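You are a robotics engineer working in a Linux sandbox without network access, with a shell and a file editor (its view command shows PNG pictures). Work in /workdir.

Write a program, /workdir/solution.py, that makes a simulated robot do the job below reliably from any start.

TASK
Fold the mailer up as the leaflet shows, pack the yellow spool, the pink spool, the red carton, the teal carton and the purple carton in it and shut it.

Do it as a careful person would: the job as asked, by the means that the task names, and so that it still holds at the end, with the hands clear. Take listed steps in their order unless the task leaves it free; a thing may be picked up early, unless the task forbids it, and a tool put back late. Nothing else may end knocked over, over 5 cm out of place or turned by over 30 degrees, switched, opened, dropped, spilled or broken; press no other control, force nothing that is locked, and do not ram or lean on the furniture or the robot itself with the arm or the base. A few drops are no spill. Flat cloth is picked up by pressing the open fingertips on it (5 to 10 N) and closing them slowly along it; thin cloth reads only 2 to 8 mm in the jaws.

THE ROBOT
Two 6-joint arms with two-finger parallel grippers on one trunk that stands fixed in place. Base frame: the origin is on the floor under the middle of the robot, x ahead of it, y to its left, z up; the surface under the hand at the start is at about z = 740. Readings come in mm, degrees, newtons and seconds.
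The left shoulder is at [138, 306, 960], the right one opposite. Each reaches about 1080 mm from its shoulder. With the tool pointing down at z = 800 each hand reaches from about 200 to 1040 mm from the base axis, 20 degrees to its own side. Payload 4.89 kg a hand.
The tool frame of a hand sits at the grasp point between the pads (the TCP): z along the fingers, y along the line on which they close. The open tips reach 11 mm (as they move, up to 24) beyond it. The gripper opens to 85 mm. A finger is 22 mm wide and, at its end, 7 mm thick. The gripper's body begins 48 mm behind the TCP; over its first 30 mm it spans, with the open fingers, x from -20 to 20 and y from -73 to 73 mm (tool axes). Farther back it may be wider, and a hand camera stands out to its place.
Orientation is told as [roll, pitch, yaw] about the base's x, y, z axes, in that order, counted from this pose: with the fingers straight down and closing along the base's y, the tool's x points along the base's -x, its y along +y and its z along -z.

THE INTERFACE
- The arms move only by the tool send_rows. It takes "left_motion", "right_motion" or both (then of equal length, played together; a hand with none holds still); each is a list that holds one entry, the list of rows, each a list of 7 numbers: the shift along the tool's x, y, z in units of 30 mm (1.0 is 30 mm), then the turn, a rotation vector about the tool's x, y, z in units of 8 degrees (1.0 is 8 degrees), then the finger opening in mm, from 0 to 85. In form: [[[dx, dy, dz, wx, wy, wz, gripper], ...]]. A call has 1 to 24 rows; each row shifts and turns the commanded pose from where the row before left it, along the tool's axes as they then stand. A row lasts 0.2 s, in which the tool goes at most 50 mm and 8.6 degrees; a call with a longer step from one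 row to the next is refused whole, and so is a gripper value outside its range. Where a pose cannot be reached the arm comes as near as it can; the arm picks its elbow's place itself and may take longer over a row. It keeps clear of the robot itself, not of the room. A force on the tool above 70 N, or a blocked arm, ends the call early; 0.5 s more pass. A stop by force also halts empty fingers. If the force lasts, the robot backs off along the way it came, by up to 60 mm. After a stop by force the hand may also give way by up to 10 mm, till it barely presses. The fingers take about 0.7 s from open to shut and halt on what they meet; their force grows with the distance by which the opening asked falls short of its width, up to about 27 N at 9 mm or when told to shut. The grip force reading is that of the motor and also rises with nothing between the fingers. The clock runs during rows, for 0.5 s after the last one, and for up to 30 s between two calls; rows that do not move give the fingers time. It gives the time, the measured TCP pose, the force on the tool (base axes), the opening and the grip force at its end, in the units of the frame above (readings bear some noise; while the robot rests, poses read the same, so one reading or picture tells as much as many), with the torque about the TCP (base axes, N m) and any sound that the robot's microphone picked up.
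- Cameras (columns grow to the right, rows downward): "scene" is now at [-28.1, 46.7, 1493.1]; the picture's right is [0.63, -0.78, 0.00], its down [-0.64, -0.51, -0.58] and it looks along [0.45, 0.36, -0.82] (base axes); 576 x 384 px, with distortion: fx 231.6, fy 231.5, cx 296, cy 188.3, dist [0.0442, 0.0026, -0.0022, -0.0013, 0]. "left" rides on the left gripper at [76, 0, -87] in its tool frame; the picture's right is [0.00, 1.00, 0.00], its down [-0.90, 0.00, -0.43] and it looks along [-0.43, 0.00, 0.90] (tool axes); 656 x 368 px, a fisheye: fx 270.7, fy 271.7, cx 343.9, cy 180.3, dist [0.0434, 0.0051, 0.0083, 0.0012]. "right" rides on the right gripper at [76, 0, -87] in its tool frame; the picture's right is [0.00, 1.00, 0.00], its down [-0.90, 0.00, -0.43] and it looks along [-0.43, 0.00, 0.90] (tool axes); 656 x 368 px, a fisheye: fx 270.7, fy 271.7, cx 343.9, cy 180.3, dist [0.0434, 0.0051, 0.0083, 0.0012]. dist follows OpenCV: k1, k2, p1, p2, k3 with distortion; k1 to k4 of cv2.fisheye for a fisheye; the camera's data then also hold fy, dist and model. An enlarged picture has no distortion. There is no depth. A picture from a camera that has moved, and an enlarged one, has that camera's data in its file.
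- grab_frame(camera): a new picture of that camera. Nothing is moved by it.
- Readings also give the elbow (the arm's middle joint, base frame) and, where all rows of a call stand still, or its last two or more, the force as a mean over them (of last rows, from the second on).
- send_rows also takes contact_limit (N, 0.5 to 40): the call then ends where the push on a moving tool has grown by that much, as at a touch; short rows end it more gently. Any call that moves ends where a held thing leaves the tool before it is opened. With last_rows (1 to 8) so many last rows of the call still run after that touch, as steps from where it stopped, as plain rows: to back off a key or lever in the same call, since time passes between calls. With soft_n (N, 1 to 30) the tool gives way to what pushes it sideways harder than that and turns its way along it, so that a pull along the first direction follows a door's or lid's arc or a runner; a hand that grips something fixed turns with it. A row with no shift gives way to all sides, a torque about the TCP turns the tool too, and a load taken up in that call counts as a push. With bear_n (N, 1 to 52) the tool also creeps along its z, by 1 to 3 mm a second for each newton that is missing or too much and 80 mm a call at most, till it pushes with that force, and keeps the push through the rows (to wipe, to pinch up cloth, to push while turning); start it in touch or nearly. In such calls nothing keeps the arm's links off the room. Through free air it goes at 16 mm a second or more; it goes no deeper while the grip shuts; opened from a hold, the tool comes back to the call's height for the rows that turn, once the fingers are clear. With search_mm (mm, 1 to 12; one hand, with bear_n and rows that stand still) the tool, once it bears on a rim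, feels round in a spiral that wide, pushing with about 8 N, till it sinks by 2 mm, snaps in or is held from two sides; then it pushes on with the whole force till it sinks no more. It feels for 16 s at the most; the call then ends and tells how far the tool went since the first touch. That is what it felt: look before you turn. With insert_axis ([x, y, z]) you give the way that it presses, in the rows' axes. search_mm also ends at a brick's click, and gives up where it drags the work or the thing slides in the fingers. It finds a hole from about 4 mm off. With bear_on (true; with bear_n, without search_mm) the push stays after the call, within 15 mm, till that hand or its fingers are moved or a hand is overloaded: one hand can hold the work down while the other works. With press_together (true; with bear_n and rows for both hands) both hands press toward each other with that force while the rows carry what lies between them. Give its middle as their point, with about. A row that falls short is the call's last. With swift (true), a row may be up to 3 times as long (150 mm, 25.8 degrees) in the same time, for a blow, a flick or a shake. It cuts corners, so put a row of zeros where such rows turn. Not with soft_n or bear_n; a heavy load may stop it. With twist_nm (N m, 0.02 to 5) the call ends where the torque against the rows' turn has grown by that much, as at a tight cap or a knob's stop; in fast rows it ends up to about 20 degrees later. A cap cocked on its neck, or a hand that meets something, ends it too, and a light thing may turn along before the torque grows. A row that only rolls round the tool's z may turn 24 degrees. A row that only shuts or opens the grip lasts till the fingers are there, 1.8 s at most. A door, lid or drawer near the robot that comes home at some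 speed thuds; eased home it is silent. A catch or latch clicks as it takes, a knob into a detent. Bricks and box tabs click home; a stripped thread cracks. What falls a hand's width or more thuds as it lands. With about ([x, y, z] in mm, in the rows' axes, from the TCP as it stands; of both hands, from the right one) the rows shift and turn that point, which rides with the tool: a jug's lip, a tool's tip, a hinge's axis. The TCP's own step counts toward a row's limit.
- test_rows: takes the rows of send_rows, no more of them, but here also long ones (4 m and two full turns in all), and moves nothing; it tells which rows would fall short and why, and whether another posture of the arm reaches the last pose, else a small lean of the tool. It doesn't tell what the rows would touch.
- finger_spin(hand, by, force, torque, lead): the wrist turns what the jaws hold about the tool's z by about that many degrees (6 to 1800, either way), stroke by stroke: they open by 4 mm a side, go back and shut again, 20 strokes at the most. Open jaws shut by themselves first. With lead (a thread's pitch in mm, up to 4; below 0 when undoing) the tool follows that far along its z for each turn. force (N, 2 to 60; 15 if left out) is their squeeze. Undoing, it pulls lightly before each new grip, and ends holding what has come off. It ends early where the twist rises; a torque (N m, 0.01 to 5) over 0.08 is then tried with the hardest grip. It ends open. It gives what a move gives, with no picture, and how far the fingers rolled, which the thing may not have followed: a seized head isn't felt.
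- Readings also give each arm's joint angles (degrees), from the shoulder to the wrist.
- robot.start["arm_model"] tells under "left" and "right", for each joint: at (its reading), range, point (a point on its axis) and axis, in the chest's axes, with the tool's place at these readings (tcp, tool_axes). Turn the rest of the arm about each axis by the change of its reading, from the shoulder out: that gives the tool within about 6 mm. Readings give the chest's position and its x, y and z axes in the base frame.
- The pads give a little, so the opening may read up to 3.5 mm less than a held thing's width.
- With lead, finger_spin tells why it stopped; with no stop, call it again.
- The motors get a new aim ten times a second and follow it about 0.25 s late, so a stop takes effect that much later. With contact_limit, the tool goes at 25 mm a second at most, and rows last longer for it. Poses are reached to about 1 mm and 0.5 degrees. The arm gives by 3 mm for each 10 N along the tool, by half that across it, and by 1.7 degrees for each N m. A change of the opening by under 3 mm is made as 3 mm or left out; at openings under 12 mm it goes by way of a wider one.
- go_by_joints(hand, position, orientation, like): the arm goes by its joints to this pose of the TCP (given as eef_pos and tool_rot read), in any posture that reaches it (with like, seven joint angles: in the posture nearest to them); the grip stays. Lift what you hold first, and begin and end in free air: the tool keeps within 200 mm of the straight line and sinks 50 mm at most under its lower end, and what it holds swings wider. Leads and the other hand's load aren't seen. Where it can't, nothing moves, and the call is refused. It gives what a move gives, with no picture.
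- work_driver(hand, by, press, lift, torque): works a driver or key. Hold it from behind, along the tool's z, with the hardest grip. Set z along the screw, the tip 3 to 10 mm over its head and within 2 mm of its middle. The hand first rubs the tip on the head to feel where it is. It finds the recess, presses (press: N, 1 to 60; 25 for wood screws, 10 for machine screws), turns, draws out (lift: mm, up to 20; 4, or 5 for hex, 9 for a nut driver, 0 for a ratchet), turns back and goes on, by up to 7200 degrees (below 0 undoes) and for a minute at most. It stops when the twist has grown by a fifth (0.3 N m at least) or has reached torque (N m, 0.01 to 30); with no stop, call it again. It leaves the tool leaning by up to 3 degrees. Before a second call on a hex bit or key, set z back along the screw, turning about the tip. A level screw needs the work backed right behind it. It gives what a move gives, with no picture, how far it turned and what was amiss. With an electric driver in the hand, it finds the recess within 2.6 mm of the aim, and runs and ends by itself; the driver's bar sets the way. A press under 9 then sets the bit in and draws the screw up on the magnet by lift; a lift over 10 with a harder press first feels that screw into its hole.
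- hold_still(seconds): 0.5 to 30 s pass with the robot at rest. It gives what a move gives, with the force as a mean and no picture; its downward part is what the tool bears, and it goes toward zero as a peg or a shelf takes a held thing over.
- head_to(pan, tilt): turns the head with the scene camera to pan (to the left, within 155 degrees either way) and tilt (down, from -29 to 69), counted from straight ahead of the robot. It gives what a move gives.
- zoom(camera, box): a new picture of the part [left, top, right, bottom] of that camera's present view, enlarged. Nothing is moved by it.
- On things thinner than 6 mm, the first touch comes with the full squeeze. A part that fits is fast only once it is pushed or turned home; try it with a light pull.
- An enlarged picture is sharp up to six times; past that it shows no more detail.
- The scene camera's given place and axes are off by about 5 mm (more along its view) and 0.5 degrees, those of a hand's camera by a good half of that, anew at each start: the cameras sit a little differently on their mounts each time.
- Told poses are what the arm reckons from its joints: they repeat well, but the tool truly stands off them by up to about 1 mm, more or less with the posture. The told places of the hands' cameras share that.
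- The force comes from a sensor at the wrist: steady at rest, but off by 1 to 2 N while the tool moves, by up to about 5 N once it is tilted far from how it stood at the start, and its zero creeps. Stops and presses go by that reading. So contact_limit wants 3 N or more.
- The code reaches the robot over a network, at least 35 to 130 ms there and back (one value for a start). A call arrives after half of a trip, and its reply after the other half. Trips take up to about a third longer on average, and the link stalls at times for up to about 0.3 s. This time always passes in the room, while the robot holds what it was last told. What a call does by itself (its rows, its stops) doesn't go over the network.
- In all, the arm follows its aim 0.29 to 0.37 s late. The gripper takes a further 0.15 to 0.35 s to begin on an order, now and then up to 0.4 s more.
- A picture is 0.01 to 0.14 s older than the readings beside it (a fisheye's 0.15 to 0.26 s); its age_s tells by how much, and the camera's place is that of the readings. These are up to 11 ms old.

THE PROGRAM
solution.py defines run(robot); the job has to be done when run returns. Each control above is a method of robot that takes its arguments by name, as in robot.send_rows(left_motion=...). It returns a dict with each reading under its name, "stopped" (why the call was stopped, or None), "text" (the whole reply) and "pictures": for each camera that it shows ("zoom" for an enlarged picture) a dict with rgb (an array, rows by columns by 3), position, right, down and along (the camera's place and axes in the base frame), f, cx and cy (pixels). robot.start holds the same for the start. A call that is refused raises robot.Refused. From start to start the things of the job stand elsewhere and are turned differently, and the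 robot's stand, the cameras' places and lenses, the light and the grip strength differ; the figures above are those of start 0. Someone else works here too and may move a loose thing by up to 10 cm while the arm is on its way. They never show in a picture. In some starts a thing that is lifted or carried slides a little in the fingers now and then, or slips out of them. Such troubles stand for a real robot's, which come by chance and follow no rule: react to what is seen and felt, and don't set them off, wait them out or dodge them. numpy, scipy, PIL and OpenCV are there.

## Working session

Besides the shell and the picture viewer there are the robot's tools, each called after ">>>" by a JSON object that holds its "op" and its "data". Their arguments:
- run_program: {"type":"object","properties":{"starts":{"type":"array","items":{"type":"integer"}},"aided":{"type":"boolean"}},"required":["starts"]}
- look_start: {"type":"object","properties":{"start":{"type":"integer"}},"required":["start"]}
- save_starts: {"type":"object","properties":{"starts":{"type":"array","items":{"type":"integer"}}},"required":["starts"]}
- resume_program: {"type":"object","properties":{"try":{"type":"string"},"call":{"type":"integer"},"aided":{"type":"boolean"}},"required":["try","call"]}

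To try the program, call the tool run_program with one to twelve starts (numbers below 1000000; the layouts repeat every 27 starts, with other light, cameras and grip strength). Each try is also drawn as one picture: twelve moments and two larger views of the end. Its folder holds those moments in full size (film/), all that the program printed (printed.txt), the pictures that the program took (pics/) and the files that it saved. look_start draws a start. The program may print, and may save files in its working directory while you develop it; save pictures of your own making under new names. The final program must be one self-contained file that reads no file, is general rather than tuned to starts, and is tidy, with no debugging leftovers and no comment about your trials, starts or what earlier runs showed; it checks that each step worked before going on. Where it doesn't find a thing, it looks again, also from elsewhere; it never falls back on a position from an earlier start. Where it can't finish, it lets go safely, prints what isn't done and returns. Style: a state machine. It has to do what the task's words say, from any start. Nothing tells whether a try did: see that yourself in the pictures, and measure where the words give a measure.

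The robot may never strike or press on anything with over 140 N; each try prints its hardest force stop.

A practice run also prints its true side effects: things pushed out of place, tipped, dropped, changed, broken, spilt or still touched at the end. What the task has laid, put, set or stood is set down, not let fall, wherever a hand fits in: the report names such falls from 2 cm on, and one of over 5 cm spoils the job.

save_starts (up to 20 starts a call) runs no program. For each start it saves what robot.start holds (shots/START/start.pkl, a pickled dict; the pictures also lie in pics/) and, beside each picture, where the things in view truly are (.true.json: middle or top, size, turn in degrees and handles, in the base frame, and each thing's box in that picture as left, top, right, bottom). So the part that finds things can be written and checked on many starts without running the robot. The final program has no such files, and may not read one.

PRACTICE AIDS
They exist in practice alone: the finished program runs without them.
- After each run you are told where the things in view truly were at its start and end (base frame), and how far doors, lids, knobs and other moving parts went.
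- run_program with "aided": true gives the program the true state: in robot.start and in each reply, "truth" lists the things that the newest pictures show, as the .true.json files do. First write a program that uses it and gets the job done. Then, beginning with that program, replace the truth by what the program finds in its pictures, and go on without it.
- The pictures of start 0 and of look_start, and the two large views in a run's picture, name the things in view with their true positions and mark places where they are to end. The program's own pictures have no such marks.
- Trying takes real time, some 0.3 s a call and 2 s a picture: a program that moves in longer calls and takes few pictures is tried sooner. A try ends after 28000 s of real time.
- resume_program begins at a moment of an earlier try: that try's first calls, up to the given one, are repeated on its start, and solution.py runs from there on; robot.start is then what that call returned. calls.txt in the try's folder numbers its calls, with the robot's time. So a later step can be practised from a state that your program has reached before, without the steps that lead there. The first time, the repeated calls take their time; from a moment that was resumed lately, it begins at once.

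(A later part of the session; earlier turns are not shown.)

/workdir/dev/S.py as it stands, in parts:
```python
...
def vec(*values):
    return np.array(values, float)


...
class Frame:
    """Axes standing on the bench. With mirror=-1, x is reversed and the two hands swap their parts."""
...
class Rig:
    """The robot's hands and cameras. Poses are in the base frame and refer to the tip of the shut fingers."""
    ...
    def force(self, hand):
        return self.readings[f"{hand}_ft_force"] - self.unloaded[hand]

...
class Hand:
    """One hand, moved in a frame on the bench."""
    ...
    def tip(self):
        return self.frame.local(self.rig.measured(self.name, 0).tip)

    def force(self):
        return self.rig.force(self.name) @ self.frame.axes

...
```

View /workdir/runs/047_start14/film.png

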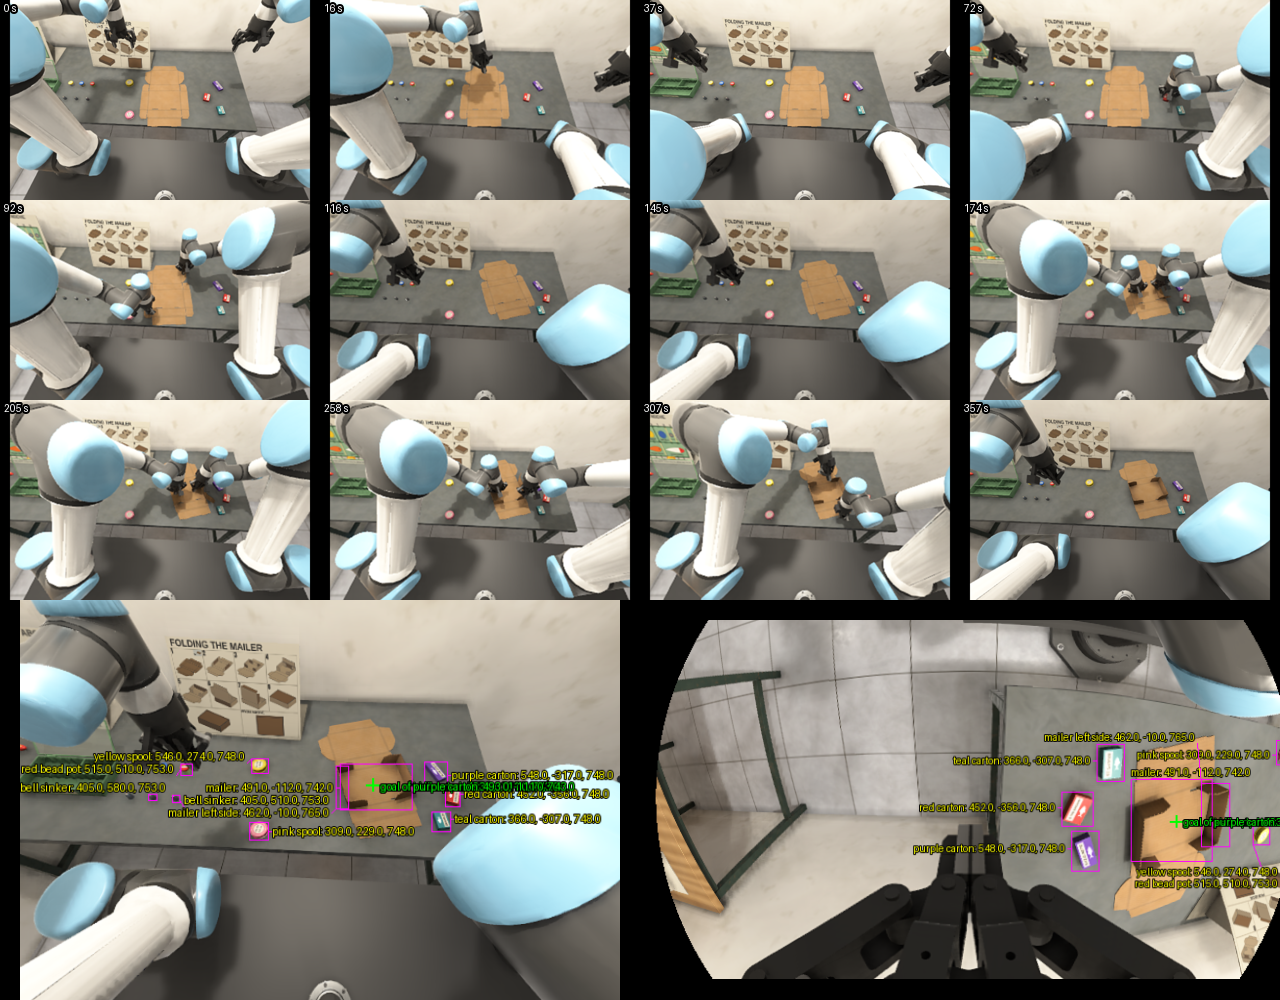

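```bash
cd /workdir; cat > dev/lg <<'E'
#!/bin/bash
# lg run start from to : compact log between call numbers
awk -v a=${3:-0} -v b=${4:-9999} '{ if ($1 ~ /^[0-9]+$/) n=$1; if (n>=a && n<=b) print }' /workdir/runs/$1_start$2/log.txt | sed -e 's/ stops so far: [0-9]*, the hardest at [0-9]* N//' -e 's/; the commanded pose.*//' -e 's/(the readings are.*//' -e 's/  */ /g' -e 's/\[ /[/g' -e 's/ \]/]/g' | grep -v "@ locate" | cut -c1-${5:-200}
E
chmod +x dev/lg; ls runs/047_start14; sed -n '176,179p' runs/047_start14/calls.txt | cut -c1-600; dev/lg 047 0 125 175
```

```text
calls.txt
film
film.png
log.txt
pics
printed.txt
room.pkl
solution.py
176 288.6 s grab_frame
177 291.1 s send_rows
178 292.3 s send_rows
179 294.0 s send_rows
 127 195.6 lift_edge:1135 l[-159.1 0.3 -0.1] F[0.4 -1. 4.1] w0.0 | rbe=-15 rfe=-15 rs=85
 128 197.1 lift_edge:1139 l[-155.4 1. 0.] F[-8. 0.7 3.2] w0.0 | rbe=-15 rfe=-15 rs=85
 129 198.1 lift_edge:1139 l[-155.3 1. 0.] F[-8.9 0.8 2.4] w0.0 | rbe=-15 rfe=-15 rs=85
 130 200.5 lift_edge:1145 l[-143.9 0.9 30.1] F[-9. -0.3 2.4] w0.0 | ls=40 rbe=-15 rfe=-15 rs=85
 131 201.4 lift_edge:1147 l[-149.6 0.3 28.1] F[0.1 0.7 -0.4] w0.0 | ls=15 rbe=-15 rfe=-15 rs=85
 132 202.6 fold_panel:1161 l[-163.9 0.5 12.8] F[-0.1 0.8 0.1] w0.0 | ls=15 rbe=-15 rfe=-15 rs=85
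 133 207.2 fold_panel:1162 l[-76.9 1. 21.] F[-4.1 -1.2 19.4] w0.0 | lbe=-26 lfe=-26 ls=146 rbe=-15 rfe=-15 rs=85
 135 213.2 fold_panel:1164 l[-101.3 0.6 44.7] F[-0.8 0.3 0.] w0.0 | lbe=-30 lfe=-30 ls=101 rbe=-15 rfe=-15 rs=85
 136 214.2 rise:1082 l[-100.2 1.5 80.6] F[-0.6 -0. 0.2] w0.0 | lbe=-30 lfe=-30 ls=88 rbe=-15 rfe=-15 rs=85
 137 215.7 rise:1082 r[44.1 -0.6 100.2] F[-0.2 -0.2 -0.3] w0.0 | lbe=-30 lfe=-30 ls=88 rbe=-15 rfe=-15 rs=85
## fold_ears call 140 t 215.7 cpu 36
 141 218.5 approach:1414 l[-144.5 -94.5 79.5] F[0.4 0.5 -0.2] w0.0 r[44.5 -0.3 79.2] F[0.4 -0.5 0.3] w0.0 | lfe=-30 ls=88 rbe=-15 rfe=-15 rs=85
 145 220.3 hold:1115 r[44.6 -0.1 10.1] F[-0.1 0.7 0.1] w0.0 | lfe=-30 ls=88 rbe=-15 rfe=-15 rs=85
 146 221.9 hold:1116 r[44.6 -0.3 3.3] F[2.5 0.9 6.8] w0.0 | lfe=-30 ls=88 rbe=-15 rfe=-15 rs=85
 147 223.2 fold_ear:1174 l[-143.7 -71.4 24.2] F[-0.1 -0.6 0.7] w0.0 | lfe=-30 ls=88 rbe=-15 rfe=-15 rs=85
 148 226.6 fold_ear:1175 l[-65.6 -41.6 24.6] F[0.1 -0.1 0.5] w0.0 | lfe=143 ls=84 rbe=-15 rfe=-15 rs=85
 150 232.2 fold_ear:1177 l[-67.2 -95. 74.3] F[-0.3 -0. 0.2] w0.0 | lfe=81 ls=83 rbe=-15 rfe=-15 rs=85
 151 234.2 fold_ear:1174 l[-144.2 73. 24.3] F[-0.8 -0. 0.3] w0.0 | lbe=-30 ls=83 rbe=-15 rfe=-15 rs=85
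 152 237.7 fold_ear:1175 l[-73.3 35. 24.5] F[-0.6 -0.1 0.6] w0.0 | lbe=154 lfe=81 ls=82 rbe=-15 rfe=-15 rs=85
 154 243.3 fold_ear:1177 l[-63. 85.8 74.8] F[-1. -0. -0.1] w0.0 | lbe=88 lfe=81 ls=81 rbe=-15 rfe=-15 rs=85
 155 244.7 rise:1082 r[44.4 -0.9 92.5] F[-0.4 0.1 -0.4] w0.0 | lbe=88 ls=81 rbe=-15 rfe=-15 rs=85 right hand out of reach, approached as far as the arm can: row 4 (row 4: the arm would meet the other 
!! FAILED fold_ears a pose was out of reach
 156 245.8 let_go:1398 l[-62.4 85.7 99.8] F[-0.6 -0.3 0.] w0.0 | lbe=88 lfe=81 ls=81 rbe=-15 rfe=-15 rs=85
 157 246.6 let_go:1398 r[44.1 -1. 102.2] F[-0.3 1.1 0.1] w0.0 | lbe=88 ls=81 rbe=-15 rfe=-15 rs=85
## arrange call 157 t 246.6 cpu 37
## fold_ears call 160 t 246.6 cpu 38
 161 250.2 approach:1414 l[-144.3 -95.2 80.2] F[-0.6 0.6 0.1] w0.0 r[44.3 0.1 80.8] F[-0. 0.7 0.1] w0.0 | lbe=88 lfe=81 ls=81 rbe=-15 rfe=-15 rs=85
 165 252.2 hold:1115 r[44.4 -0.2 11.3] F[0.1 0.1 0.] w0.0 | lbe=88 lfe=81 ls=81 rbe=-15 rfe=-15 rs=85
 166 253.8 hold:1116 r[43.8 -0.2 3.1] F[1.3 -0.8 5.2] w0.0 | lbe=88 lfe=81 ls=81 rbe=-15 rfe=-15 rs=85
!! FAILED fold_ears the hand does not bear on the card
 167 254.7 let_go:1398 l[-143.9 -95.2 99.7] F[-0.3 -1. -0.3] w0.0 | lbe=88 lfe=81 ls=81 rbe=-15 rfe=-15 rs=85
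 168 256.3 let_go:1398 r[44.1 0.1 97.8] F[-1. -0.3 -0.4] w0.0 | lbe=88 lfe=81 ls=81 rbe=-15 rfe=-15 rs=85
## arrange call 168 t 256.3 cpu 39
## fold_ears call 171 t 256.3 cpu 39
 172 258.9 approach:1414 l[-144.8 -94.8 79.6] F[0.3 -0.7 0.5] w0.0 r[45.9 0.9 77.3] F[-0.7 0.4 -0.2] w0.0 | lbe=88 lfe=81 ls=81 rbe=-15 rfe=-15 rs=85
```

```bash
cd /workdir; dev/lg 047 0 0 126 | grep -v "park\|calibrate:\|approach"; grep -m1 "out of reach" runs/047_start0/log.txt | cut -c100-500
```

```text
## survey call 0 t 0.0 cpu 1
## calibrate call 3 t 0.0 cpu 3
 @ calibrate [452.3 371.2 -81.6] err [-1.7 -0.8 0.4] tilt 0 share 1.0 | 
 errors [2. 1.8 1.9 -0.3 -0.2 -0.3] [0.4 -3.2 3.8 0. 0. -0.] [1.6 1.3 0.3 -0.1 -0.2 0.3]
 20 54.3 look_over:1492 l[-230.3 39.9 178.5] F[-0.1 0.9 -1.4] w0.0 | 
 22 56.8 look_over:1492 l[-334.1 21.2 178.5] F[-0.1 0.7 0.2] w0.0 | 
 items yellow[455. 603. 0.]e[0. -1.] pink[423. 702. 0.]e[-2. 0.] red[294. 211. 8.]e[0. 2.] teal[609. 168. 16.]e[-1. 3.] purple[493. 91. 152.]e[-1. 3.]
## arrange call 23 t 56.8 cpu 23
## put_aside teal carton call 25 t 56.8 cpu 24
## pick teal carton call 25 t 56.8 cpu 24
 26 65.3 pick:1540 l[225.3 125.4 82.2] F[0.1 -2.1 0.8] w57.8 | 
 28 67.5 pick:1544 l[225.9 125.2 24.6] F[0.1 0.2 0.7] w57.8 | 
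 30 68.5 pick:1548 l[225.9 125.2 24.7] F[0.6 0. 0.7] w57.8 | 
 31 70.2 pick:1549 l[225.4 125.6 0.4] F[0.2 0.6 0.6] w57.8 | 
 32 72.6 pick:1551 l[225.3 125.6 0.6] F[0.7 0.7 1.4] w35.7 | 
 33 73.5 pick:1553 l[225.2 125.4 12.7] F[-0.1 0.6 -0.7] w35.7 | 
 items teal[609. 166. 20.]e[0. -1.]
 34 76.4 carry:1574 l[235. -99.3 12.2] F[0.1 0.6 -0.4] w35.7 | 
 35 77.2 set_down:1581 l[235. -99.2 12.2] F[0.2 -0.3 -0.2] w35.7 | 
 36 78.4 set_down:1582 l[234.9 -98.9 0.4] F[-1.1 -0.6 3.2] w35.7 | 
 37 80.5 set_down:1584 l[234.9 -99.3 -0.6] F[-0.1 -0.2 0.7] w42.9 | 
 38 82.3 set_down:1585 l[235.2 -99.7 84.1] F[0. -0.4 0.2] w42.9 | 
 items teal[388. 124. 20.]e[0. 0.]
## arrange call 38 t 82.3 cpu 25
## slide call 40 t 82.3 cpu 26
 41 88.0 slide:1624 l[-0.5 272. 79.7] F[0.5 -0.4 0.5] w0.0 r[125.7 -97. 81.7] F[0.5 -0.8 -0.3] w0.0 | 
 45 90.0 slide:1628 l[-0.9 272.2 12.3] F[-0.4 0.2 0.3] w0.0 r[126.1 -95.7 12.] F[0. 0.2 0.7] w0.0 | 
 49 92.1 slide:1632 l[-0.2 272.4 2.5] F[-0.4 -1.1 6.7] w0.0 r[125.5 -95.5 2.8] F[2.1 -0.6 6.5] w0.0 | 
 50 97.6 slide:1634 l[265.7 254.3 2.7] F[-4.3 1.5 8.2] w0.0 r[87.9 -92.2 2.6] F[2.4 -1.7 9.2] w0.0 | 
 51 99.2 slide:1634 l[304.7 239.2 2.5] F[-4.7 0.2 8.9] w0.0 r[79.9 -78.8 2.6] F[1.8 -1.7 8.9] w0.0 | 
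 52 101.1 slide:1636 l[-0.1 272.3 109.6] F[-0.2 -0.5 0.] w0.0 r[126. -95.7 109.9] F[0. -0.1 -0.2] w0.0 | 
## arrange call 59 t 101.1 cpu 28
## slide call 62 t 101.1 cpu 29
 63 106.8 slide:1624 l[-117.3 199.7 79.4] F[-0.2 -0.8 0.4] w0.0 r[126. -95.5 79.7] F[-0.2 -0.5 0.5] w0.0 | 
 67 108.7 slide:1628 l[-117.2 199.9 11.5] F[-0.1 0.8 -0.8] w0.0 r[125.8 -95.3 11.4] F[-0.2 1. 0.3] w0.0 | 
 71 110.7 slide:1632 l[-117.5 199.8 2.3] F[1.4 -0.7 7.6] w0.0 r[125.4 -95.8 2.9] F[-1.4 1.7 6.3] w0.0 | 
 72 112.6 slide:1634 l[-82.3 225.1 2.8] F[-2.7 -3. 8.3] w0.0 r[118.4 -100.6 2.7] F[2.5 2.1 8.1] w0.0 | 
 73 114.4 slide:1636 l[-117.1 199.9 109.1] F[-0.1 0.4 -0.9] w0.0 r[125.8 -96. 109.1] F[0.3 0.7 -0.5] w0.0 | 
## arrange call 76 t 114.4 cpu 30
## calibrate call 79 t 114.4 cpu 31
 @ calibrate [544. 302.3 -135.2] err [-2. 0.3 -0.2] tilt 0 share 1.0 | 
 errors [1.2 3.6 4.1 -0.2 -0.2 -0.2] [0.7 -2.7 4. 0.1 -0. 0.1] [0.7 1.4 -0.1 -0.1 0. 0.4]
## fold_side call 93 t 152.6 cpu 33
 98 160.8 hold:1115 l[-44.3 0.8 11.8] F[0.6 -0.4 0.7] w0.0 | 
 99 162.6 hold:1116 l[-44.2 0.7 2.8] F[0.2 -3.4 22.2] w0.0 | 
 103 165.1 lift_edge:1135 r[159.3 1.6 0.] F[-1.1 -0.2 2.5] w0.0 | 
 104 166.5 lift_edge:1139 r[154.2 1.8 0.] F[4.5 -0.2 3.4] w0.0 | 
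 105 167.6 lift_edge:1139 r[153.7 1.9 0.] F[8.5 -0.4 3.5] w0.0 | 
 106 168.6 lift_edge:1139 r[153.3 2. 0.1] F[11.5 -0.2 4.6] w0.0 | 
 107 171.1 lift_edge:1145 r[144.1 1.6 27.] F[11.7 1.3 3.9] w0.0 | rs=35
 108 171.9 lift_edge:1147 r[149.2 1.9 27.2] F[0.1 -0.3 -0.2] w0.0 | rs=13
 109 173.2 fold_panel:1161 r[164.7 1.4 13.1] F[0.2 -0.4 0.6] w0.0 | rs=13
 110 177.8 fold_panel:1162 r[74. 1.2 22.4] F[5. 0.7 15.8] w0.0 | rbe=-23 rfe=-23 rs=146
 112 183.8 fold_panel:1164 r[101.9 1.4 45.] F[-0.2 -0.4 -0.5] w0.0 | rbe=-15 rfe=-15 rs=97
 113 185.0 rise:1082 r[101.7 3.2 81.1] F[0.4 -0.4 0.1] w0.0 | rbe=-15 rfe=-15 rs=85
 114 186.5 rise:1082 l[-44.4 1.5 100.3] F[0.4 -0.1 -0.7] w0.0 | rbe=-15 rfe=-15 rs=85
## fold_side call 117 t 186.5 cpu 35
 122 191.2 hold:1115 r[45.2 -0.8 10.3] F[0.3 0.9 0.5] w0.0 | rbe=-15 rfe=-15 rs=85
 123 193.0 hold:1116 r[42.4 -0.5 2.8] F[7.3 0.8 18.4] w0.0 | rbe=-15 rfe=-15 rs=85
 right hand out of reach, approached as far as the arm can: row 4 (row 4: the arm would meet the other arm; short by 7.0 mm and 0.0 degrees)
```

```bash
cd /workdir; dev/lg 047 22 0 999 | grep -v "park\|calibrate:\|approach\|rise\|hold:1115\|fold_ear:1174\|1161\|1147\|pick:\|set_down" | cut -c1-170
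```

```text
## survey call 0 t 0.0 cpu 1
## calibrate call 3 t 0.0 cpu 3
 @ calibrate [636. 384.6 60.7] err [1. -0.4 -0.3] tilt 0 share 0.99 | 
 errors [0.7 0.5 0.4 -0.3 0.2 0.2] [2.1 2.8 -5.9 0. -0.1 -0.3] [-0.7 2.4 5.4 -0.4 -0.4 0.]
 20 54.2 look_over:1492 l[210.6 166.2 177.4] F[0.3 0.5 0.1] w0.0 | 
 items yellow[377. 692. 0.]e[1. 1.] pink[592. 647. 0.]e[3. 2.] red[376. 275. 176.]e[4. 2.] teal[578. 102. 96.]e[2. 0.] purple[399. 151. 64.]e[2. -7.]
## arrange call 21 t 54.2 cpu 22
## put_aside teal carton call 23 t 54.2 cpu 23
## pick teal carton call 23 t 54.2 cpu 23
 items teal[577. 103. 96.]e[1. 1.]
 32 75.4 carry:1574 l[-273.2 -273.8 10.4] F[-0.6 0.1 -0.3] w51.5 | 
 items teal[740. 12. 96.]e[1. 0.]
## arrange call 36 t 82.0 cpu 24
## put_aside purple carton call 37 t 82.0 cpu 25
## pick purple carton call 37 t 82.0 cpu 25
 items purple[337. 175. 64.]e[0. -2.]
 53 117.2 carry:1574 l[-317.6 197.6 13.5] F[0.1 -0.4 0.7] w31.7 | 
 items purple[308. 204. 64.]e[-1. -2.]
## arrange call 57 t 124.2 cpu 26
## slide call 59 t 124.2 cpu 26
 60 130.6 slide:1624 l[99.2 199.1 80.3] F[-0.3 0.2 -0.4] w0.0 r[-152.5 -94. 87.9] F[-0.4 -0.6 0.3] w0.0 | 
 61 132.2 slide:1624 l[116.7 198.7 80.7] F[-0.1 0.4 -0.1] w0.0 r[-126.4 -96.1 79.2] F[-0.7 -0.3 0.5] w0.0 | 
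 65 134.6 slide:1628 l[116.8 198.6 12.2] F[0.3 0.2 0.] w0.0 r[-126.4 -96.7 11.2] F[0.6 0.1 0.3] w0.0 | 
 69 136.9 slide:1632 l[116.5 198.7 2.8] F[-2.1 0.7 7.7] w0.0 r[-126.4 -96.6 3.6] F[-1.7 0.9 9.4] w0.0 | 
 70 142.5 slide:1634 l[72.3 -15. 2.5] F[2. 4.2 9.1] w0.0 r[-306.5 16. 3.4] F[3.5 -2.4 8.9] w0.0 | 
 71 144.5 slide:1636 l[117.8 198.6 109.7] F[0. 0.3 -0.3] w0.0 r[-126.4 -96. 109.2] F[0.2 0.5 -0.5] w0.0 | 
## arrange call 74 t 144.5 cpu 28
## slide call 77 t 144.5 cpu 28
 78 149.1 slide:1624 l[0.5 270.9 79.7] F[0.3 -0.1 0.1] w0.0 r[-0.6 -149.2 78.8] F[-0.2 0.4 -0.1] w0.0 | 
 82 151.3 slide:1628 l[0.8 271.2 12.] F[-0. -0.1 -0.1] w0.0 r[-0.2 -149. 11.] F[0.4 0. 0.2] w0.0 | 
 86 153.6 slide:1632 l[0.6 271.2 2.7] F[-1.4 -0.5 7.4] w0.0 r[0. -148.9 3.3] F[-2.4 -1.7 10.5] w0.0 | 
 87 159.2 slide:1634 l[133. 75.9 2.6] F[-2.1 4. 10.6] w0.0 r[-197.8 -180. 3.4] F[5.2 -0.9 9.8] w0.0 | 
 88 160.4 slide:1634 l[136.4 65.7 2.6] F[-3. 3.3 10.8] w0.0 r[-203.3 -178.8 3.5] F[6.1 -0.4 10.8] w0.0 | 
 89 162.4 slide:1636 l[1.2 271.4 109.5] F[-0.6 -0.5 -0.5] w0.0 r[-0.1 -149.2 108.7] F[0.6 0.3 -0.4] w0.0 | 
## arrange call 96 t 162.4 cpu 31
## slide call 99 t 162.4 cpu 31
 100 168.9 slide:1624 l[0.9 271. 78.8] F[-0.2 -0.8 -0.1] w0.0 r[-125.9 -96.4 78.8] F[0.6 0. 0.3] w0.0 | 
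 104 171.0 slide:1628 l[0.7 271.2 11.1] F[0.1 0.2 0.4] w0.0 r[-126.3 -96.1 10.4] F[-0.3 0.5 0.1] w0.0 | 
 108 173.3 slide:1632 l[0.6 271.2 2.5] F[-1.7 -0.2 8.7] w0.0 r[-126.3 -95.6 3.2] F[-0.3 -3.3 13.1] w0.0 | 
 109 176.2 slide:1634 l[85.8 216.3 2.4] F[-3.4 2.7 10.5] w0.0 r[-160.6 -82.5 3.3] F[5.3 -0.8 10.3] w0.0 | 
 110 178.2 slide:1636 l[0.9 271.4 108.8] F[-0.4 0.7 -0.8] w0.0 r[-125.9 -95.8 109.] F[-0.3 0.3 -1.1] w0.0 | 
## arrange call 113 t 178.2 cpu 32
## calibrate call 116 t 178.2 cpu 33
 @ calibrate [534.9 123.4 -53.5] err [0.9 -0.6 0.5] tilt 0 share 0.99 | 
 errors [-0.4 -0.2 -0.4 -0.4 0.3 0.1] [1.8 -0.6 -6. -0.4 0. -0.4] [-4.3 4. 3.9 -0.1 0.1 0.]
## fold_side call 129 t 213.6 cpu 35
 135 223.7 hold:1116 l[-43.8 0.9 2.6] F[-8.8 -2.6 23.1] w0.0 | 
 139 226.7 lift_edge:1135 r[159.9 -0.4 0.7] F[0.5 -1.4 6.4] w0.0 | 
 140 228.3 lift_edge:1139 r[154.6 -0. 0.5] F[4.4 -0.1 6.2] w0.0 | 
 141 229.5 lift_edge:1139 r[154.2 0.2 0.7] F[9.6 0.2 5.8] w0.0 | 
 142 232.1 lift_edge:1145 r[144.8 -0.1 27.7] F[11.8 -0. 2.4] w0.0 | rs=35
 145 239.1 fold_panel:1162 r[77.8 -0.9 19.9] F[8.2 -6.4 18.5] w0.0 | rbe=-28 rfe=-28 rs=147
 147 245.3 fold_panel:1164 r[101.6 -0.6 43.7] F[-0.4 0. 0.] w0.0 | rbe=-32 rfe=-32 rs=100
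## fold_side call 152 t 248.1 cpu 37
 158 255.4 hold:1116 r[44.9 -0.2 3.4] F[4. -5.6 25.4] w0.0 | rbe=-32 rfe=-32 rs=89
 162 258.5 lift_edge:1135 l[-160.6 0.4 0.] F[-0.8 0.4 4.3] w0.0 | rbe=-32 rfe=-32 rs=89
 163 260.1 lift_edge:1139 l[-155.9 0.4 -0.2] F[-8.8 1.1 7.3] w0.0 | rbe=-32 rfe=-32 rs=89
 164 262.8 lift_edge:1145 l[-145.4 0.2 28.5] F[-11.2 1.5 2.7] w0.0 | ls=37 rbe=-32 rfe=-32 rs=89
 167 269.8 fold_panel:1162 l[-77.2 0.4 18.8] F[-12.4 -1.4 18.] w0.0 | lbe=-33 lfe=-33 ls=149 rbe=-32 rfe=-32 rs=89
 169 276.0 fold_panel:1164 l[-102.5 -0. 43.8] F[-0.2 -0.1 -0.7] w0.0 | lbe=-34 lfe=-34 ls=100 rbe=-32 rfe=-32 rs=89
## fold_ears call 174 t 278.9 cpu 39
 180 285.8 hold:1116 r[44.8 -0.2 3.8] F[1.9 -4. 10.5] w0.0 | lfe=-34 ls=90 rbe=-32 rfe=-32 rs=89
 182 290.8 fold_ear:1175 l[-66.3 -41.4 24.] F[-0.2 -0.2 1.] w0.0 | lfe=144 ls=85 rbe=-32 rfe=-32 rs=89
 184 296.5 fold_ear:1177 l[-68.7 -95.1 73.9] F[-0.7 0.2 0.2] w0.0 | lfe=82 ls=84 rbe=-32 rfe=-32 rs=89
 186 302.4 fold_ear:1175 l[-74.3 35.1 24.7] F[-0.1 0.5 0.6] w0.0 | lbe=155 lfe=82 ls=82 rbe=-32 rfe=-32 rs=89
 188 308.1 fold_ear:1177 l[-62.9 85.5 74.5] F[-0.6 0.6 0.1] w0.0 | lbe=89 lfe=82 ls=82 rbe=-32 rfe=-32 rs=89
## fold_ears call 192 t 309.7 cpu 40
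 198 317.8 hold:1116 l[-45. 0.8 3.1] F[-3.1 0.4 8.4] w0.0 | lbe=89 lfe=82 ls=82 rfe=-32 rs=89
 200 322.8 fold_ear:1175 r[66.2 -42.9 23.6] F[0.1 -0.9 0.] w0.0 | lbe=89 lfe=82 ls=82 rfe=145 rs=85
 202 328.6 fold_ear:1177 r[68.2 -96.2 73.6] F[0.5 -0.5 -0.7] w0.0 | lbe=89 lfe=82 ls=82 rfe=82 rs=83
 204 334.4 fold_ear:1175 r[73.6 34.3 23.6] F[-0.1 0.1 -0.4] w0.0 | lbe=89 lfe=82 ls=82 rbe=156 rfe=82 rs=82
 206 340.2 fold_ear:1177 r[62.7 85.1 73.4] F[0.7 -0.6 -1.1] w0.0 | lbe=89 lfe=82 ls=82 rbe=89 rfe=82 rs=81
## fold_front call 210 t 341.8 cpu 42
 218 359.3 hold:1116 l[10.1 20.4 7.] F[-6.3 1.1 29.] w0.0 | lbe=89 ls=82 rbe=89 rfe=82 rs=81
 222 362.4 lift_edge:1135 r[24.4 -183.1 0.6] F[0.1 -4.3 8.8] w0.0 | lbe=89 ls=82 rbe=89 rfe=82 rs=81
 223 364.0 lift_edge:1139 r[24.6 -178.1 0.7] F[-0.6 -10.4 10.] w0.0 | lbe=89 ls=82 rbe=89 rfe=82 rs=81
 224 365.2 lift_edge:1139 r[24.7 -177.7 0.7] F[-0.5 -12.7 10.8] w0.0 | lbe=89 ls=82 rbe=89 rfe=82 rs=81
 225 367.8 lift_edge:1145 r[24.9 -160.9 35.6] F[1.5 -14.8 8.5] w0.0 | iw=30 lbe=89 ls=82 rbe=89 rfe=82 rs=81 wt=17
 227 370.6 roll_front:1195 r[24.2 -185.9 0.6] F[-0.5 -0.9 2.2] w0.0 | iw=11 lbe=89 ls=82 rbe=89 rfe=82 rs=81 wt=3
 228 375.0 roll_front:1196 r[24.9 -57. 78.4] F[-1.2 -1. 5.1] w0.0 | fw=86 iw=36 lbe=89 ls=82 rbe=89 rfe=89 rs=81 wt=17
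 229 377.6 roll_front:1198 r[25.1 -39.5 57.7] F[-1.4 -7.5 24.2] w0.0 | fw=93 iw=47 lbe=89 ls=82 rbe=89 rfe=107 rs=82 wt=42
 230 381.0 pinch_front:1205 l[-60.5 -61.5 75.1] F[-0.4 -0.1 -1.1] w40.0 | fw=92 iw=48 lbe=89 lfe=111 ls=83 rbe=89 rfe=108 rs=83 wt=44
 231 383.2 pinch_front:1207 l[-60. -57.3 50.5] F[-1.3 6.2 19.] w42.9 | fw=92 iw=54 lbe=89 lfe=110 ls=84 rbe=89 rfe=107 rs=84 wt=43
 232 386.0 pinch_front:1208 l[-60.1 -60.6 16.3] F[0.1 -0.2 -0.1] w25.0 | fw=89 iw=109 lbe=89 lfe=90 ls=89 rbe=89 rfe=90 rs=87 wt=47 stopped in row 8 (left hand): the held
!! FAILED fold_front stopped in row 8 (left hand): the held thing left the tool
 233 387.8 let_go:1398 l[-60.5 -61. 99.6] F[-0.4 -1. -4.1] w25.3 | fw=89 iw=111 lbe=89 lfe=90 ls=87 rbe=89 rfe=90 rs=87 wt=44
 234 389.2 let_go:1398 r[25.3 -39.7 99.2] F[-0.5 0.2 -0.2] w0.0 | fw=89 iw=111 lbe=89 lfe=90 ls=87 rbe=89 rfe=90 rs=87 wt=42
## arrange call 234 t 389.2 cpu 43
!! FAILED locate the mailer is not to be seen
!! FAILED arrange the mailer is not to be seen
 246 398.9 let_go:1398 l[-180.1 -408.5 299.8] F[-0.8 0.2 0.2] w9.3 | bw=-2 fw=91 iw=121 lbe=89 lfe=90 ls=88 rbe=89 rfe=90 rs=88 wt=58
 247 399.9 let_go:1398 r[-45.7 -1196.9 299.2] F[-0.2 -0.8 0.3] w0.0 | bw=-2 fw=91 iw=121 lbe=89 lfe=90 ls=88 rbe=89 rfe=90 rs=88 wt=59
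## arrange call 247 t 399.9 cpu 46
!! FAILED locate the mailer is not to be seen
!! FAILED arrange the mailer is not to be seen
 254 403.5 let_go:1398 l[-343.2 -269.8 309.8] F[0. 0. 0.1] w9.3 | bw=-2 fw=91 iw=121 lbe=89 lfe=90 ls=88 rbe=89 rfe=90 rs=88 wt=59
 255 404.5 let_go:1398 r[-534.3 -1047.2 308.7] F[-0.5 -0.7 -0.2] w0.0 | bw=-2 fw=91 iw=121 lbe=89 lfe=90 ls=88 rbe=89 rfe=90 rs=88 wt=59
## arrange call 255 t 404.5 cpu 48
!! FAILED locate the mailer is not to be seen
!! FAILED arrange the mailer is not to be seen
 263 409.9 let_go:1398 l[-204.3 -427.8 300.3] F[-0.6 0.3 -1.1] w9.3 | bw=-2 fw=90 iw=120 lbe=89 lfe=90 ls=88 rbe=89 rfe=90 rs=88 wt=59
 264 410.9 let_go:1398 r[-114.2 -1223. 299.5] F[0. 0. -0.7] w0.0 | bw=-2 fw=90 iw=120 lbe=89 lfe=90 ls=88 rbe=89 rfe=90 rs=88 wt=59
## arrange call 264 t 410.9 cpu 50
!! FAILED locate the mailer is not to be seen
!! FAILED arrange the mailer is not to be seen
 272 416.1 let_go:1398 l[-200.8 -428.4 300.3] F[-0. 0.2 -0.3] w9.3 | bw=-2 fw=90 iw=120 lbe=89 lfe=90 ls=88 rbe=89 rfe=90 rs=88 wt=59
 273 417.1 let_go:1398 r[-101.7 -1223.3 309.3] F[0. -0.2 -1.] w0.0 | bw=-2 fw=90 iw=120 lbe=89 lfe=90 ls=88 rbe=89 rfe=90 rs=88 wt=59
## arrange call 273 t 417.1 cpu 52
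!! FAILED locate the mailer is not to be seen
!! FAILED arrange the mailer is not to be seen
 281 422.6 let_go:1398 l[-277. -350.5 309.8] F[0.4 0.5 -0.2] w9.3 | bw=-2 fw=90 iw=120 lbe=89 lfe=90 ls=88 rbe=89 rfe=90 rs=88 wt=59
 282 423.6 let_go:1398 r[-316. -1149.5 300.1] F[0.4 -0.3 -0.7] w0.0 | bw=-2 fw=90 iw=120 lbe=89 lfe=90 ls=88 rbe=89 rfe=90 rs=88 wt=59
```

```bash
cd /workdir; dev/lg 047 1 0 85 | grep -v "park\|calibrate:\|approach"
```

```text
## survey call 0 t 0.0 cpu 1
## calibrate call 3 t 0.0 cpu 3
 @ calibrate [646.3 -76.1 -149.] err [0.3 0.9 -0.] tilt 0 share 1.0 | 
 errors [-1.7 -0.8 4.7 -0.5 0. -0.2] [1.3 -0.2 -2.3 0.2 0. 0.1] [-5.3 -0.1 4.7 0.2 -0. -0.]
 21 58.1 look_over:1492 l[-251.9 -52.3 177.6] F[0.4 -1.2 0.5] w0.0 | 
 items yellow[834. 95. 0.]e[0. 2.] pink[749. 143. 0.]e[2. 1.] red[393. -174. 36.]e[1. -2.] teal[480. -216. 128.]e[0. -1.] purple[436. -352. 20.]e[0. -2.]
## arrange call 22 t 58.1 cpu 22
## put_aside red carton call 24 t 58.1 cpu 24
## pick red carton call 24 t 58.1 cpu 24
 26 70.3 pick:1540 r[268.7 -45.8 80.] F[0.8 0.1 0.5] w58.5 | 
 28 72.6 pick:1544 r[267.1 -48.7 24.4] F[-0.4 -0.2 -0.2] w58.5 | 
 30 73.9 pick:1548 r[266.8 -49.6 24.3] F[-0.1 -0.1 -0.4] w58.5 | 
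 31 75.7 pick:1549 r[267.1 -50.1 0.5] F[0. 0. -0.1] w58.5 | 
 32 78.3 pick:1551 r[267.2 -50.1 0.5] F[-0.4 -0.2 -0.1] w35.6 | 
 33 79.3 pick:1553 r[267.5 -49.9 12.6] F[0.1 -0.4 -0.8] w35.6 | 
 items red[392. -170. 36.]e[1. 1.]
 34 81.6 carry:1574 r[308.9 -81.5 12.3] F[-0. 0.1 -0.8] w35.6 | 
 35 82.6 set_down:1581 r[308.8 -81.5 12.3] F[-0.1 -0. 0.1] w35.6 | 
 36 84.1 set_down:1582 r[308.7 -81.6 0.4] F[0.8 -0.4 2.7] w35.6 | 
 37 86.2 set_down:1584 r[308.9 -81.5 -0.3] F[-0.1 -0.2 0.4] w42.9 | 
 38 88.2 set_down:1585 r[308.5 -81.6 84.5] F[-0.1 -0.5 -0.1] w42.9 | 
 items red[340. -164. 36.]e[1. 1.]
## arrange call 38 t 88.2 cpu 24
## put_aside teal carton call 40 t 88.2 cpu 25
## pick teal carton call 40 t 88.2 cpu 25
 41 91.3 pick:1540 r[215.3 35. 77.8] F[-0. -0.6 -0.1] w74.9 | 
 43 93.6 pick:1544 r[214.1 30.9 21.7] F[0. 0.2 0.8] w74.9 | 
 45 96.1 centred:1563 r[214.3 30.5 127.7] F[-0.3 0.5 -0.1] w74.9 | 
## search_item teal carton call 45 t 96.1 cpu 25
 49 100.2 pick:1540 r[215.8 35. 77.8] F[0.2 -0.3 0.8] w74.9 | 
 51 102.5 pick:1544 r[212.9 31.6 21.9] F[0. 0.2 0.2] w74.9 | 
 53 105.0 centred:1563 r[213.5 31.2 128.3] F[-0.1 0.1 -0.7] w74.9 | 
## search_item teal carton call 53 t 105.0 cpu 27
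 57 108.6 pick:1540 r[215.3 35.4 77.9] F[-0.1 -0. 0.8] w74.9 | 
 59 110.9 pick:1544 r[214.7 30.7 21.3] F[0.1 0.4 -0.3] w74.9 | 
 61 113.6 centred:1563 r[214.4 30.4 127.6] F[0.2 -0.1 -1.2] w74.9 | 
## search_item teal carton call 61 t 113.6 cpu 29
 65 117.6 pick:1540 r[215.2 34.8 77.8] F[0.2 0.1 0.9] w74.9 | 
 67 119.9 pick:1544 r[213.4 31.1 21.5] F[-0.1 -0.2 0.6] w74.9 | 
 69 122.4 centred:1563 r[213. 31.3 128.] F[0.1 0. -0.8] w74.9 | 
## search_item teal carton call 69 t 122.4 cpu 31
 73 126.2 pick:1540 r[215.6 34.7 77.6] F[-0.5 0.2 1.1] w74.9 | 
 75 128.5 pick:1544 r[214.4 30.8 21.6] F[-0.1 -0.4 -0.4] w74.9 | 
 77 131.0 centred:1563 r[214.2 30.9 127.3] F[0.6 -0.6 -1.] w74.9 | 
## search_item teal carton call 77 t 131.0 cpu 33
!! FAILED pick the teal carton cannot be gripped
!! FAILED put_aside the teal carton cannot be gripped
!! FAILED arrange the teal carton cannot be gripped
 81 133.5 let_go:1398 l[86.6 -490.3 299.9] F[-0. -0.4 -0.8] w0.0 | 
 82 134.5 let_go:1398 r[214.2 30.8 137.3] F[-0.1 0.6 0.] w74.9 | 
## arrange call 82 t 134.5 cpu 35
## put_aside teal carton call 84 t 134.5 cpu 35
## pick teal carton call 84 t 134.5 cpu 35
 85 137.2 pick:1540 r[214.3 34.3 78.8] F[0.1 0.8 0.7] w74.9 | 
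```

```bash
cd /workdir; cat > dev/x1.py <<'E'
def run(robot):
    np.set_printoptions(suppress=True,precision=1,linewidth=220)
    rig=Rig(robot); f=Frame((489.7,-110,-74.2)); R=Hand(rig,'right',f); L=Hand(rig,'left',f)
    def go(tag,*s,**k):
        try: r=R.go(*s,**k)
        except Failed as e: r=str(e)[:90]
        print(tag,R.tip(),R.force(),r,rig.readings['stopped'] and rig.readings['stopped'][:18])
    print(rig.readings['right_joint angles'])
    P=vec(25,-205,0)
    go('down',P+Z*20,P+Z*4,pause=2)
    for z in (2,1,0,-1,-2): go(f'z{z}',P+Z*z,pause=2)
    for y in (1,2,3,6): go(f'y{y}',P-Z*2+Y*y,step=1,pause=1)
    go('up',P+Z*4,pause=2)
    go('slow touch',P-Z*2,step=1,pause=2)
    go('fast y',P-Z*2+Y*6,step=3,pause=1)
    for lim in (40,25,15):
        go('up',R.tip()+Z*4,P+Z*4,pause=2)
        go(f'touch {lim}',P-Z*2,step=3,contact_limit=lim)
        go(f'y {lim}',P-Z*2+Y*6,step=3,contact_limit=lim)
    for i in range(3):
        go('up',R.tip()+Z*4,P+Z*8,pause=2)
        go('fast touch',P+Z,P-Z*2,step=30,pause=1)
        go('fast y',P-Z*2+Y*6,step=3,pause=1)
    print(rig.readings['text'])
E
dev/build dev/x1.py; grep -n "ear(" dev/e1[1-9].py dev/e2*.py | cut -c1-170 | head
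```

```text
1825 solution.py
12:22:52
dev/e11.py:10:    ear(b,'left',-1,-1); ear(b,'left',-1,1); b.see()
dev/e11.py:14:    ear(b,'right',1,-1); ear(b,'right',1,1); up(b,'left')
dev/e16.py:4:    hold(b,'left',(-50,0),tool(-90,15,180),15); ear(b,'right',1,1,168,a0=55); up(b,'left')
dev/e16.py:6:    hold(b,'right',(50,0),tool(-90,15,0),15); ear(b,'left',-1,1,168,a0=55); up(b,'right'); b.see(150,(0,50,20)); b.state(); b.reframe()
dev/e21.py:15:    hold(b,'left',(-50,0),tool(-90,15,180),15); ear(b,'right',1,1,163,a0=55); up(b,'left')
dev/e21.py:17:    hold(b,'right',(50,0),tool(-90,15,0),15); ear(b,'left',-1,1,163,a0=55); up(b,'right'); b.look(); b.state(); b.reframe()
```

>>> {"op": "resume_program", "data": {"try": "047_start14", "call": 173}}

```text
start 14: the program ran to its end; ended at 333 s after 31 calls; force stops 12, the hardest at 123 N; side effects: order box is still touched; picture: runs/048_start14/film.png
truly, at the start (base frame, mm): mailer middle [426.0, 31.0, 741.0], turned -87.0 degrees; yellow spool middle [546.0, 274.0, 748.0], turned 2.0 degrees; mailer inside top [428.0, 31.0, 743.0], turned -87.0 degrees; pink spool middle [309.0, 229.0, 748.0], turned -6.0 degrees; red carton middle [454.0, -235.0, 748.0], turned -16.0 degrees; teal carton middle [366.0, -307.0, 748.0], turned 8.0 degrees; purple carton middle [548.0, -317.0, 748.0], turned 27.0 degrees; leaflet middle [776.0, 353.0, 873.0], turned -92.0 degrees; mailer left lid wing middle [609.0, 155.0, 741.0], turned to 0.0 degrees (shut 90.0, open 0.0); mailer left back ear middle [515.0, 161.0, 741.0], turned to 0.0 degrees (shut 90.0, open 0.0); mailer left side middle [420.0, 156.0, 741.0], turned to 0.0 degrees (shut 90.0, open 0.0); mailer lid middle [612.0, 40.0, 741.0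], turned to -0.0 degrees (shut 90.0, open 0.0); mailer back wall middle [522.0, 35.0, 741.0], turned to -0.0 degrees (shut 90.0, open 0.0); mailer lid flap middle [698.0, 44.0, 741.0], turned to 0.0 degrees (shut 90.0, open 0.0); red bead pot middle [515.0, 510.0, 753.0], turned -90.0 degrees; mailer left front ear middle [322.0, 151.0, 741.0], turned to -0.0 degrees (shut 90.0, open 0.0)
truly, at the end (base frame, mm): mailer middle [494.0, -109.0, 742.0], turned -74.0 degrees; yellow spool middle [546.0, 274.0, 748.0], turned 2.0 degrees; mailer inside top [495.0, -109.0, 743.0], turned -74.0 degrees; pink spool middle [309.0, 229.0, 748.0], turned -6.0 degrees; red carton middle [452.0, -356.0, 748.0], turned -16.0 degrees; teal carton middle [366.0, -307.0, 748.0], turned 8.0 degrees; purple carton middle [548.0, -317.0, 748.0], turned 27.0 degrees; mailer inner wall middle [350.0, -151.0, 742.0], turned to -0.0 degrees (shut 90.0, open 0.0); mailer back wall middle [586.0, -83.0, 742.0], turned to 0.0 degrees (shut 90.0, open 0.0); mailer right back ear middle [582.0, -166.0, 769.0], turned to 88.6 degrees (shut 90.0, open 0.0); mailer wall top middle [375.0, -144.0, 742.0], turned to 0.1 degrees (shut 90.0, open 0.0); mailer left back ear middle [538.0, -15.0, 769.0], turned to 89.9 degrees (shut 90.0, open 0.0); mailer right side middle [523.0, -210.0, 765.0], turned to 81.5 degrees (shut 90.0, open 0.0); mailer front wall middle [402.0, -136.0, 742.0], turned to 0.0 degrees (shut 90.0, open 0.0); mailer left side middle [465.0, -8.0, 765.0], turned to 80.8 degrees (shut 90.0, open 0.0); mailer right front ear middle [445.0, -203.0, 770.0], turned to 81.9 degrees (shut 90.0, open 0.0)
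truly, parts that move: mailer left lid wing turns from 90 (shut) to 0 (open) degrees: 0 at the start, 0 to 0 on the way, 0 at the end; mailer left back ear turns from 90 (shut) to 0 (open) degrees: 0 at the start, -61.4 to 156.9 on the way, 89.9 at the end; mailer left side turns from 90 (shut) to 0 (open) degrees: 0 at the start, 0 to 155.6 on the way, 80.8 at the end; mailer lid turns from 90 (shut) to 0 (open) degrees: -0 at the start, -0 to -0 on the way, -0 at the end; mailer back wall turns from 90 (shut) to 0 (open) degrees: -0 at the start, -0 to -0 on the way, 0 at the end; mailer lid flap turns from 90 (shut) to 0 (open) degrees: 0 at the start, 0 to 0 on the way, 0 at the end; mailer left front ear turns from 90 (shut) to 0 (open) degrees: -0 at the start, -61.4 to 144.1 on the way, 82 at the end; mailer right front ear turns from 90 (shut) to 0 (open) degrees: -0 at the start, -67.8 to 143.7 on the way, 81.9 at the end
 3 (
up [  24.6 -205.6    4.3] [ 0.2  0.3 -0.4] False None
touch 40 [  24.6 -205.3    0. ] [ 0.6 -1.3  6.7] False None
y 40 [  24.7 -201.1    0.9] [-0.   1.5  1.8] True stopped in row 2 (
up [  24.8 -204.9    2.8] [ 0.1  0.2 -0.5] False None
touch 25 [  24.8 -204.7    0.1] [-0.2  0.2 -0.2] True stopped in row 2 (
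y 25 [  24.5 -200.     0.3] [0.2 0.7 0. ] True stopped in row 3 (
up [  25.1 -205.1    3.8] [-0.1  0.1 -0.1] False None
touch 15 [  24.8 -205.1    0. ] [-0.3  0.2  0. ] True stopped in row 2 (
y 15 [  25.6 -201.1    0.4] [-0.3  0.9  0.1] True stopped in row 3 (
up [  24.9 -206.     7.4] [-0.1  0.3 -0.3] False None
fast touch [  24.6 -205.5   -0.1] [ 0.3  0.2 -0.1] stopped in row 3 (right hand): the force on the tool passed its limit at 100 N (the readin stopped in row 3 (
fast y [  24.2 -201.1    0.2] [ 0.2  0.4 -0.2] stopped in row 4 (right hand): the force on the tool passed its limit at 70 N (the reading stopped in row 4 (
up [  24.8 -204.5    7.8] [ 0.2  0.3 -0.7] False None
fast touch [  24.9 -205.     0.1] [-0.1  0.9 -0.2] stopped in row 3 (right hand): the force on the tool passed its limit at 93 N (the reading stopped in row 3 (
fast y [  25.1 -198.5   -0.1] [-0.1 -1.6  7.5] False None
up [  24.6 -204.4    8. ] [ 0.2  0.5 -0.4] False None
fast touch [  24.8 -204.4   -0.1] [ 0.  -1.4  5.8] False None
fast y [  24.6 -200.2    0.4] [-0.3  0.8 -0.3] stopped in row 3 (right hand): the force on the tool passed its limit at 103 N (the readin stopped in row 3 (
time_s: 332.5
left_eef_pos: [519.3, -108.4, 769.5]
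left_tool_rot: [-4.8, -27.5, -133.1]
left_ft_force: [0.9, -0.9, 2.4]
left_wrist_torque: [0.14, -0.04, -0.13]
left_gripper_width: 0.0
left_gripper_force: 24.9
left_joint angles: [29.2, 46.1, 0.0, 83.7, 117.5, 64.7, -107.8]
left_elbow: [324.1, 264.9, 1255.0]
right_eef_pos: [303.8, -188.2, 764.2]
right_tool_rot: [0.1, 0.0, 105.6]
right_ft_force: [0.7, 0.5, -0.3]
right_wrist_torque: [-0.05, 0.06, 0.01]
right_gripper_width: 0.0
right_gripper_force: 26.4
right_joint angles: [20.0, 11.1, 0.0, 150.0, 160.9, 90.0, -85.6]
right_elbow: [133.9, -385.1, 1377.0]
right joints allow a turn about the tool's z of: [260.0, -90.0]
chest position: [0.1, -0.0, 959.9]
chest axes: [[1.0, 0.0, 0.0002], [0.0, 1.0, 0.0], [-0.0002, 0.0, 1.0]]
head pan, tilt: [3.1, 58.2]
stops so far: 12, the hardest at 123 N
stopped in row 3 (right hand): the force on the tool passed its limit at 103 N (the readings are from after the stop); the commanded pose is now the measured one
```

```bash
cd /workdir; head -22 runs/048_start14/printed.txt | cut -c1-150
```

```text
[19.7, -4.1, 0.0, 143.7, 139.5, 89.9, -85.9]
down [  25.1 -205.     4.7] [0.1 0.2 0.1] False None
z2 [  24.6 -205.2    2.8] [-0.1 -0.1  0.2] False None
z1 [  24.9 -204.4    2. ] [-0.   0.3  0.3] False None
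z0 [  25.4 -205.3    0.4] [-0.4  0.3  0. ] False None
z-1 [  25.2 -204.8    0. ] [0.6 0.7 2.3] False None
z-2 [  25.3 -204.8    0. ] [1.2 0.4 5.9] False None
y1 [  25.3 -204.8    0. ] [ 0.2 -2.7  7. ] False None
y2 [  25.6 -202.7    0.3] [-0.1  0.2 -0.1] stopped in row 2 (right hand): the force on the tool passed its limit at 81 N (the reading stopped in row 2
y3 [  25.6 -202.8    0.2] [ 3.9 -1.7  9.8] False None
y6 [  24.6 -199.4    0.2] [ 0.2 -0.3  1. ] stopped in row 5 (right hand): the force on the tool passed its limit at 123 N (the readin stopped in row 5
up [  24.8 -204.5    3.5] [ 0.2  0.2 -0.3] False None
slow touch [  24.9 -204.3    0.2] [ 0.3 -0.9  6.4] False None
fast y [  25.4 -202.1    0.1] [ 0.4 -2.5  8.1] stopped in row 3 (right hand): the force on the tool passed its limit at 87 N (the reading stopped in r
up [  24.6 -205.6    4.3] [ 0.2  0.3 -0.4] False None
touch 40 [  24.6 -205.3    0. ] [ 0.6 -1.3  6.7] False None
y 40 [  24.7 -201.1    0.9] [-0.   1.5  1.8] True stopped in row 2 (
up [  24.8 -204.9    2.8] [ 0.1  0.2 -0.5] False None
touch 25 [  24.8 -204.7    0.1] [-0.2  0.2 -0.2] True stopped in row 2 (
y 25 [  24.5 -200.     0.3] [0.2 0.7 0. ] True stopped in row 3 (
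up [  25.1 -205.1    3.8] [-0.1  0.1 -0.1] False None
touch 15 [  24.8 -205.1    0. ] [-0.3  0.2  0. ] True stopped in row 2 (
```

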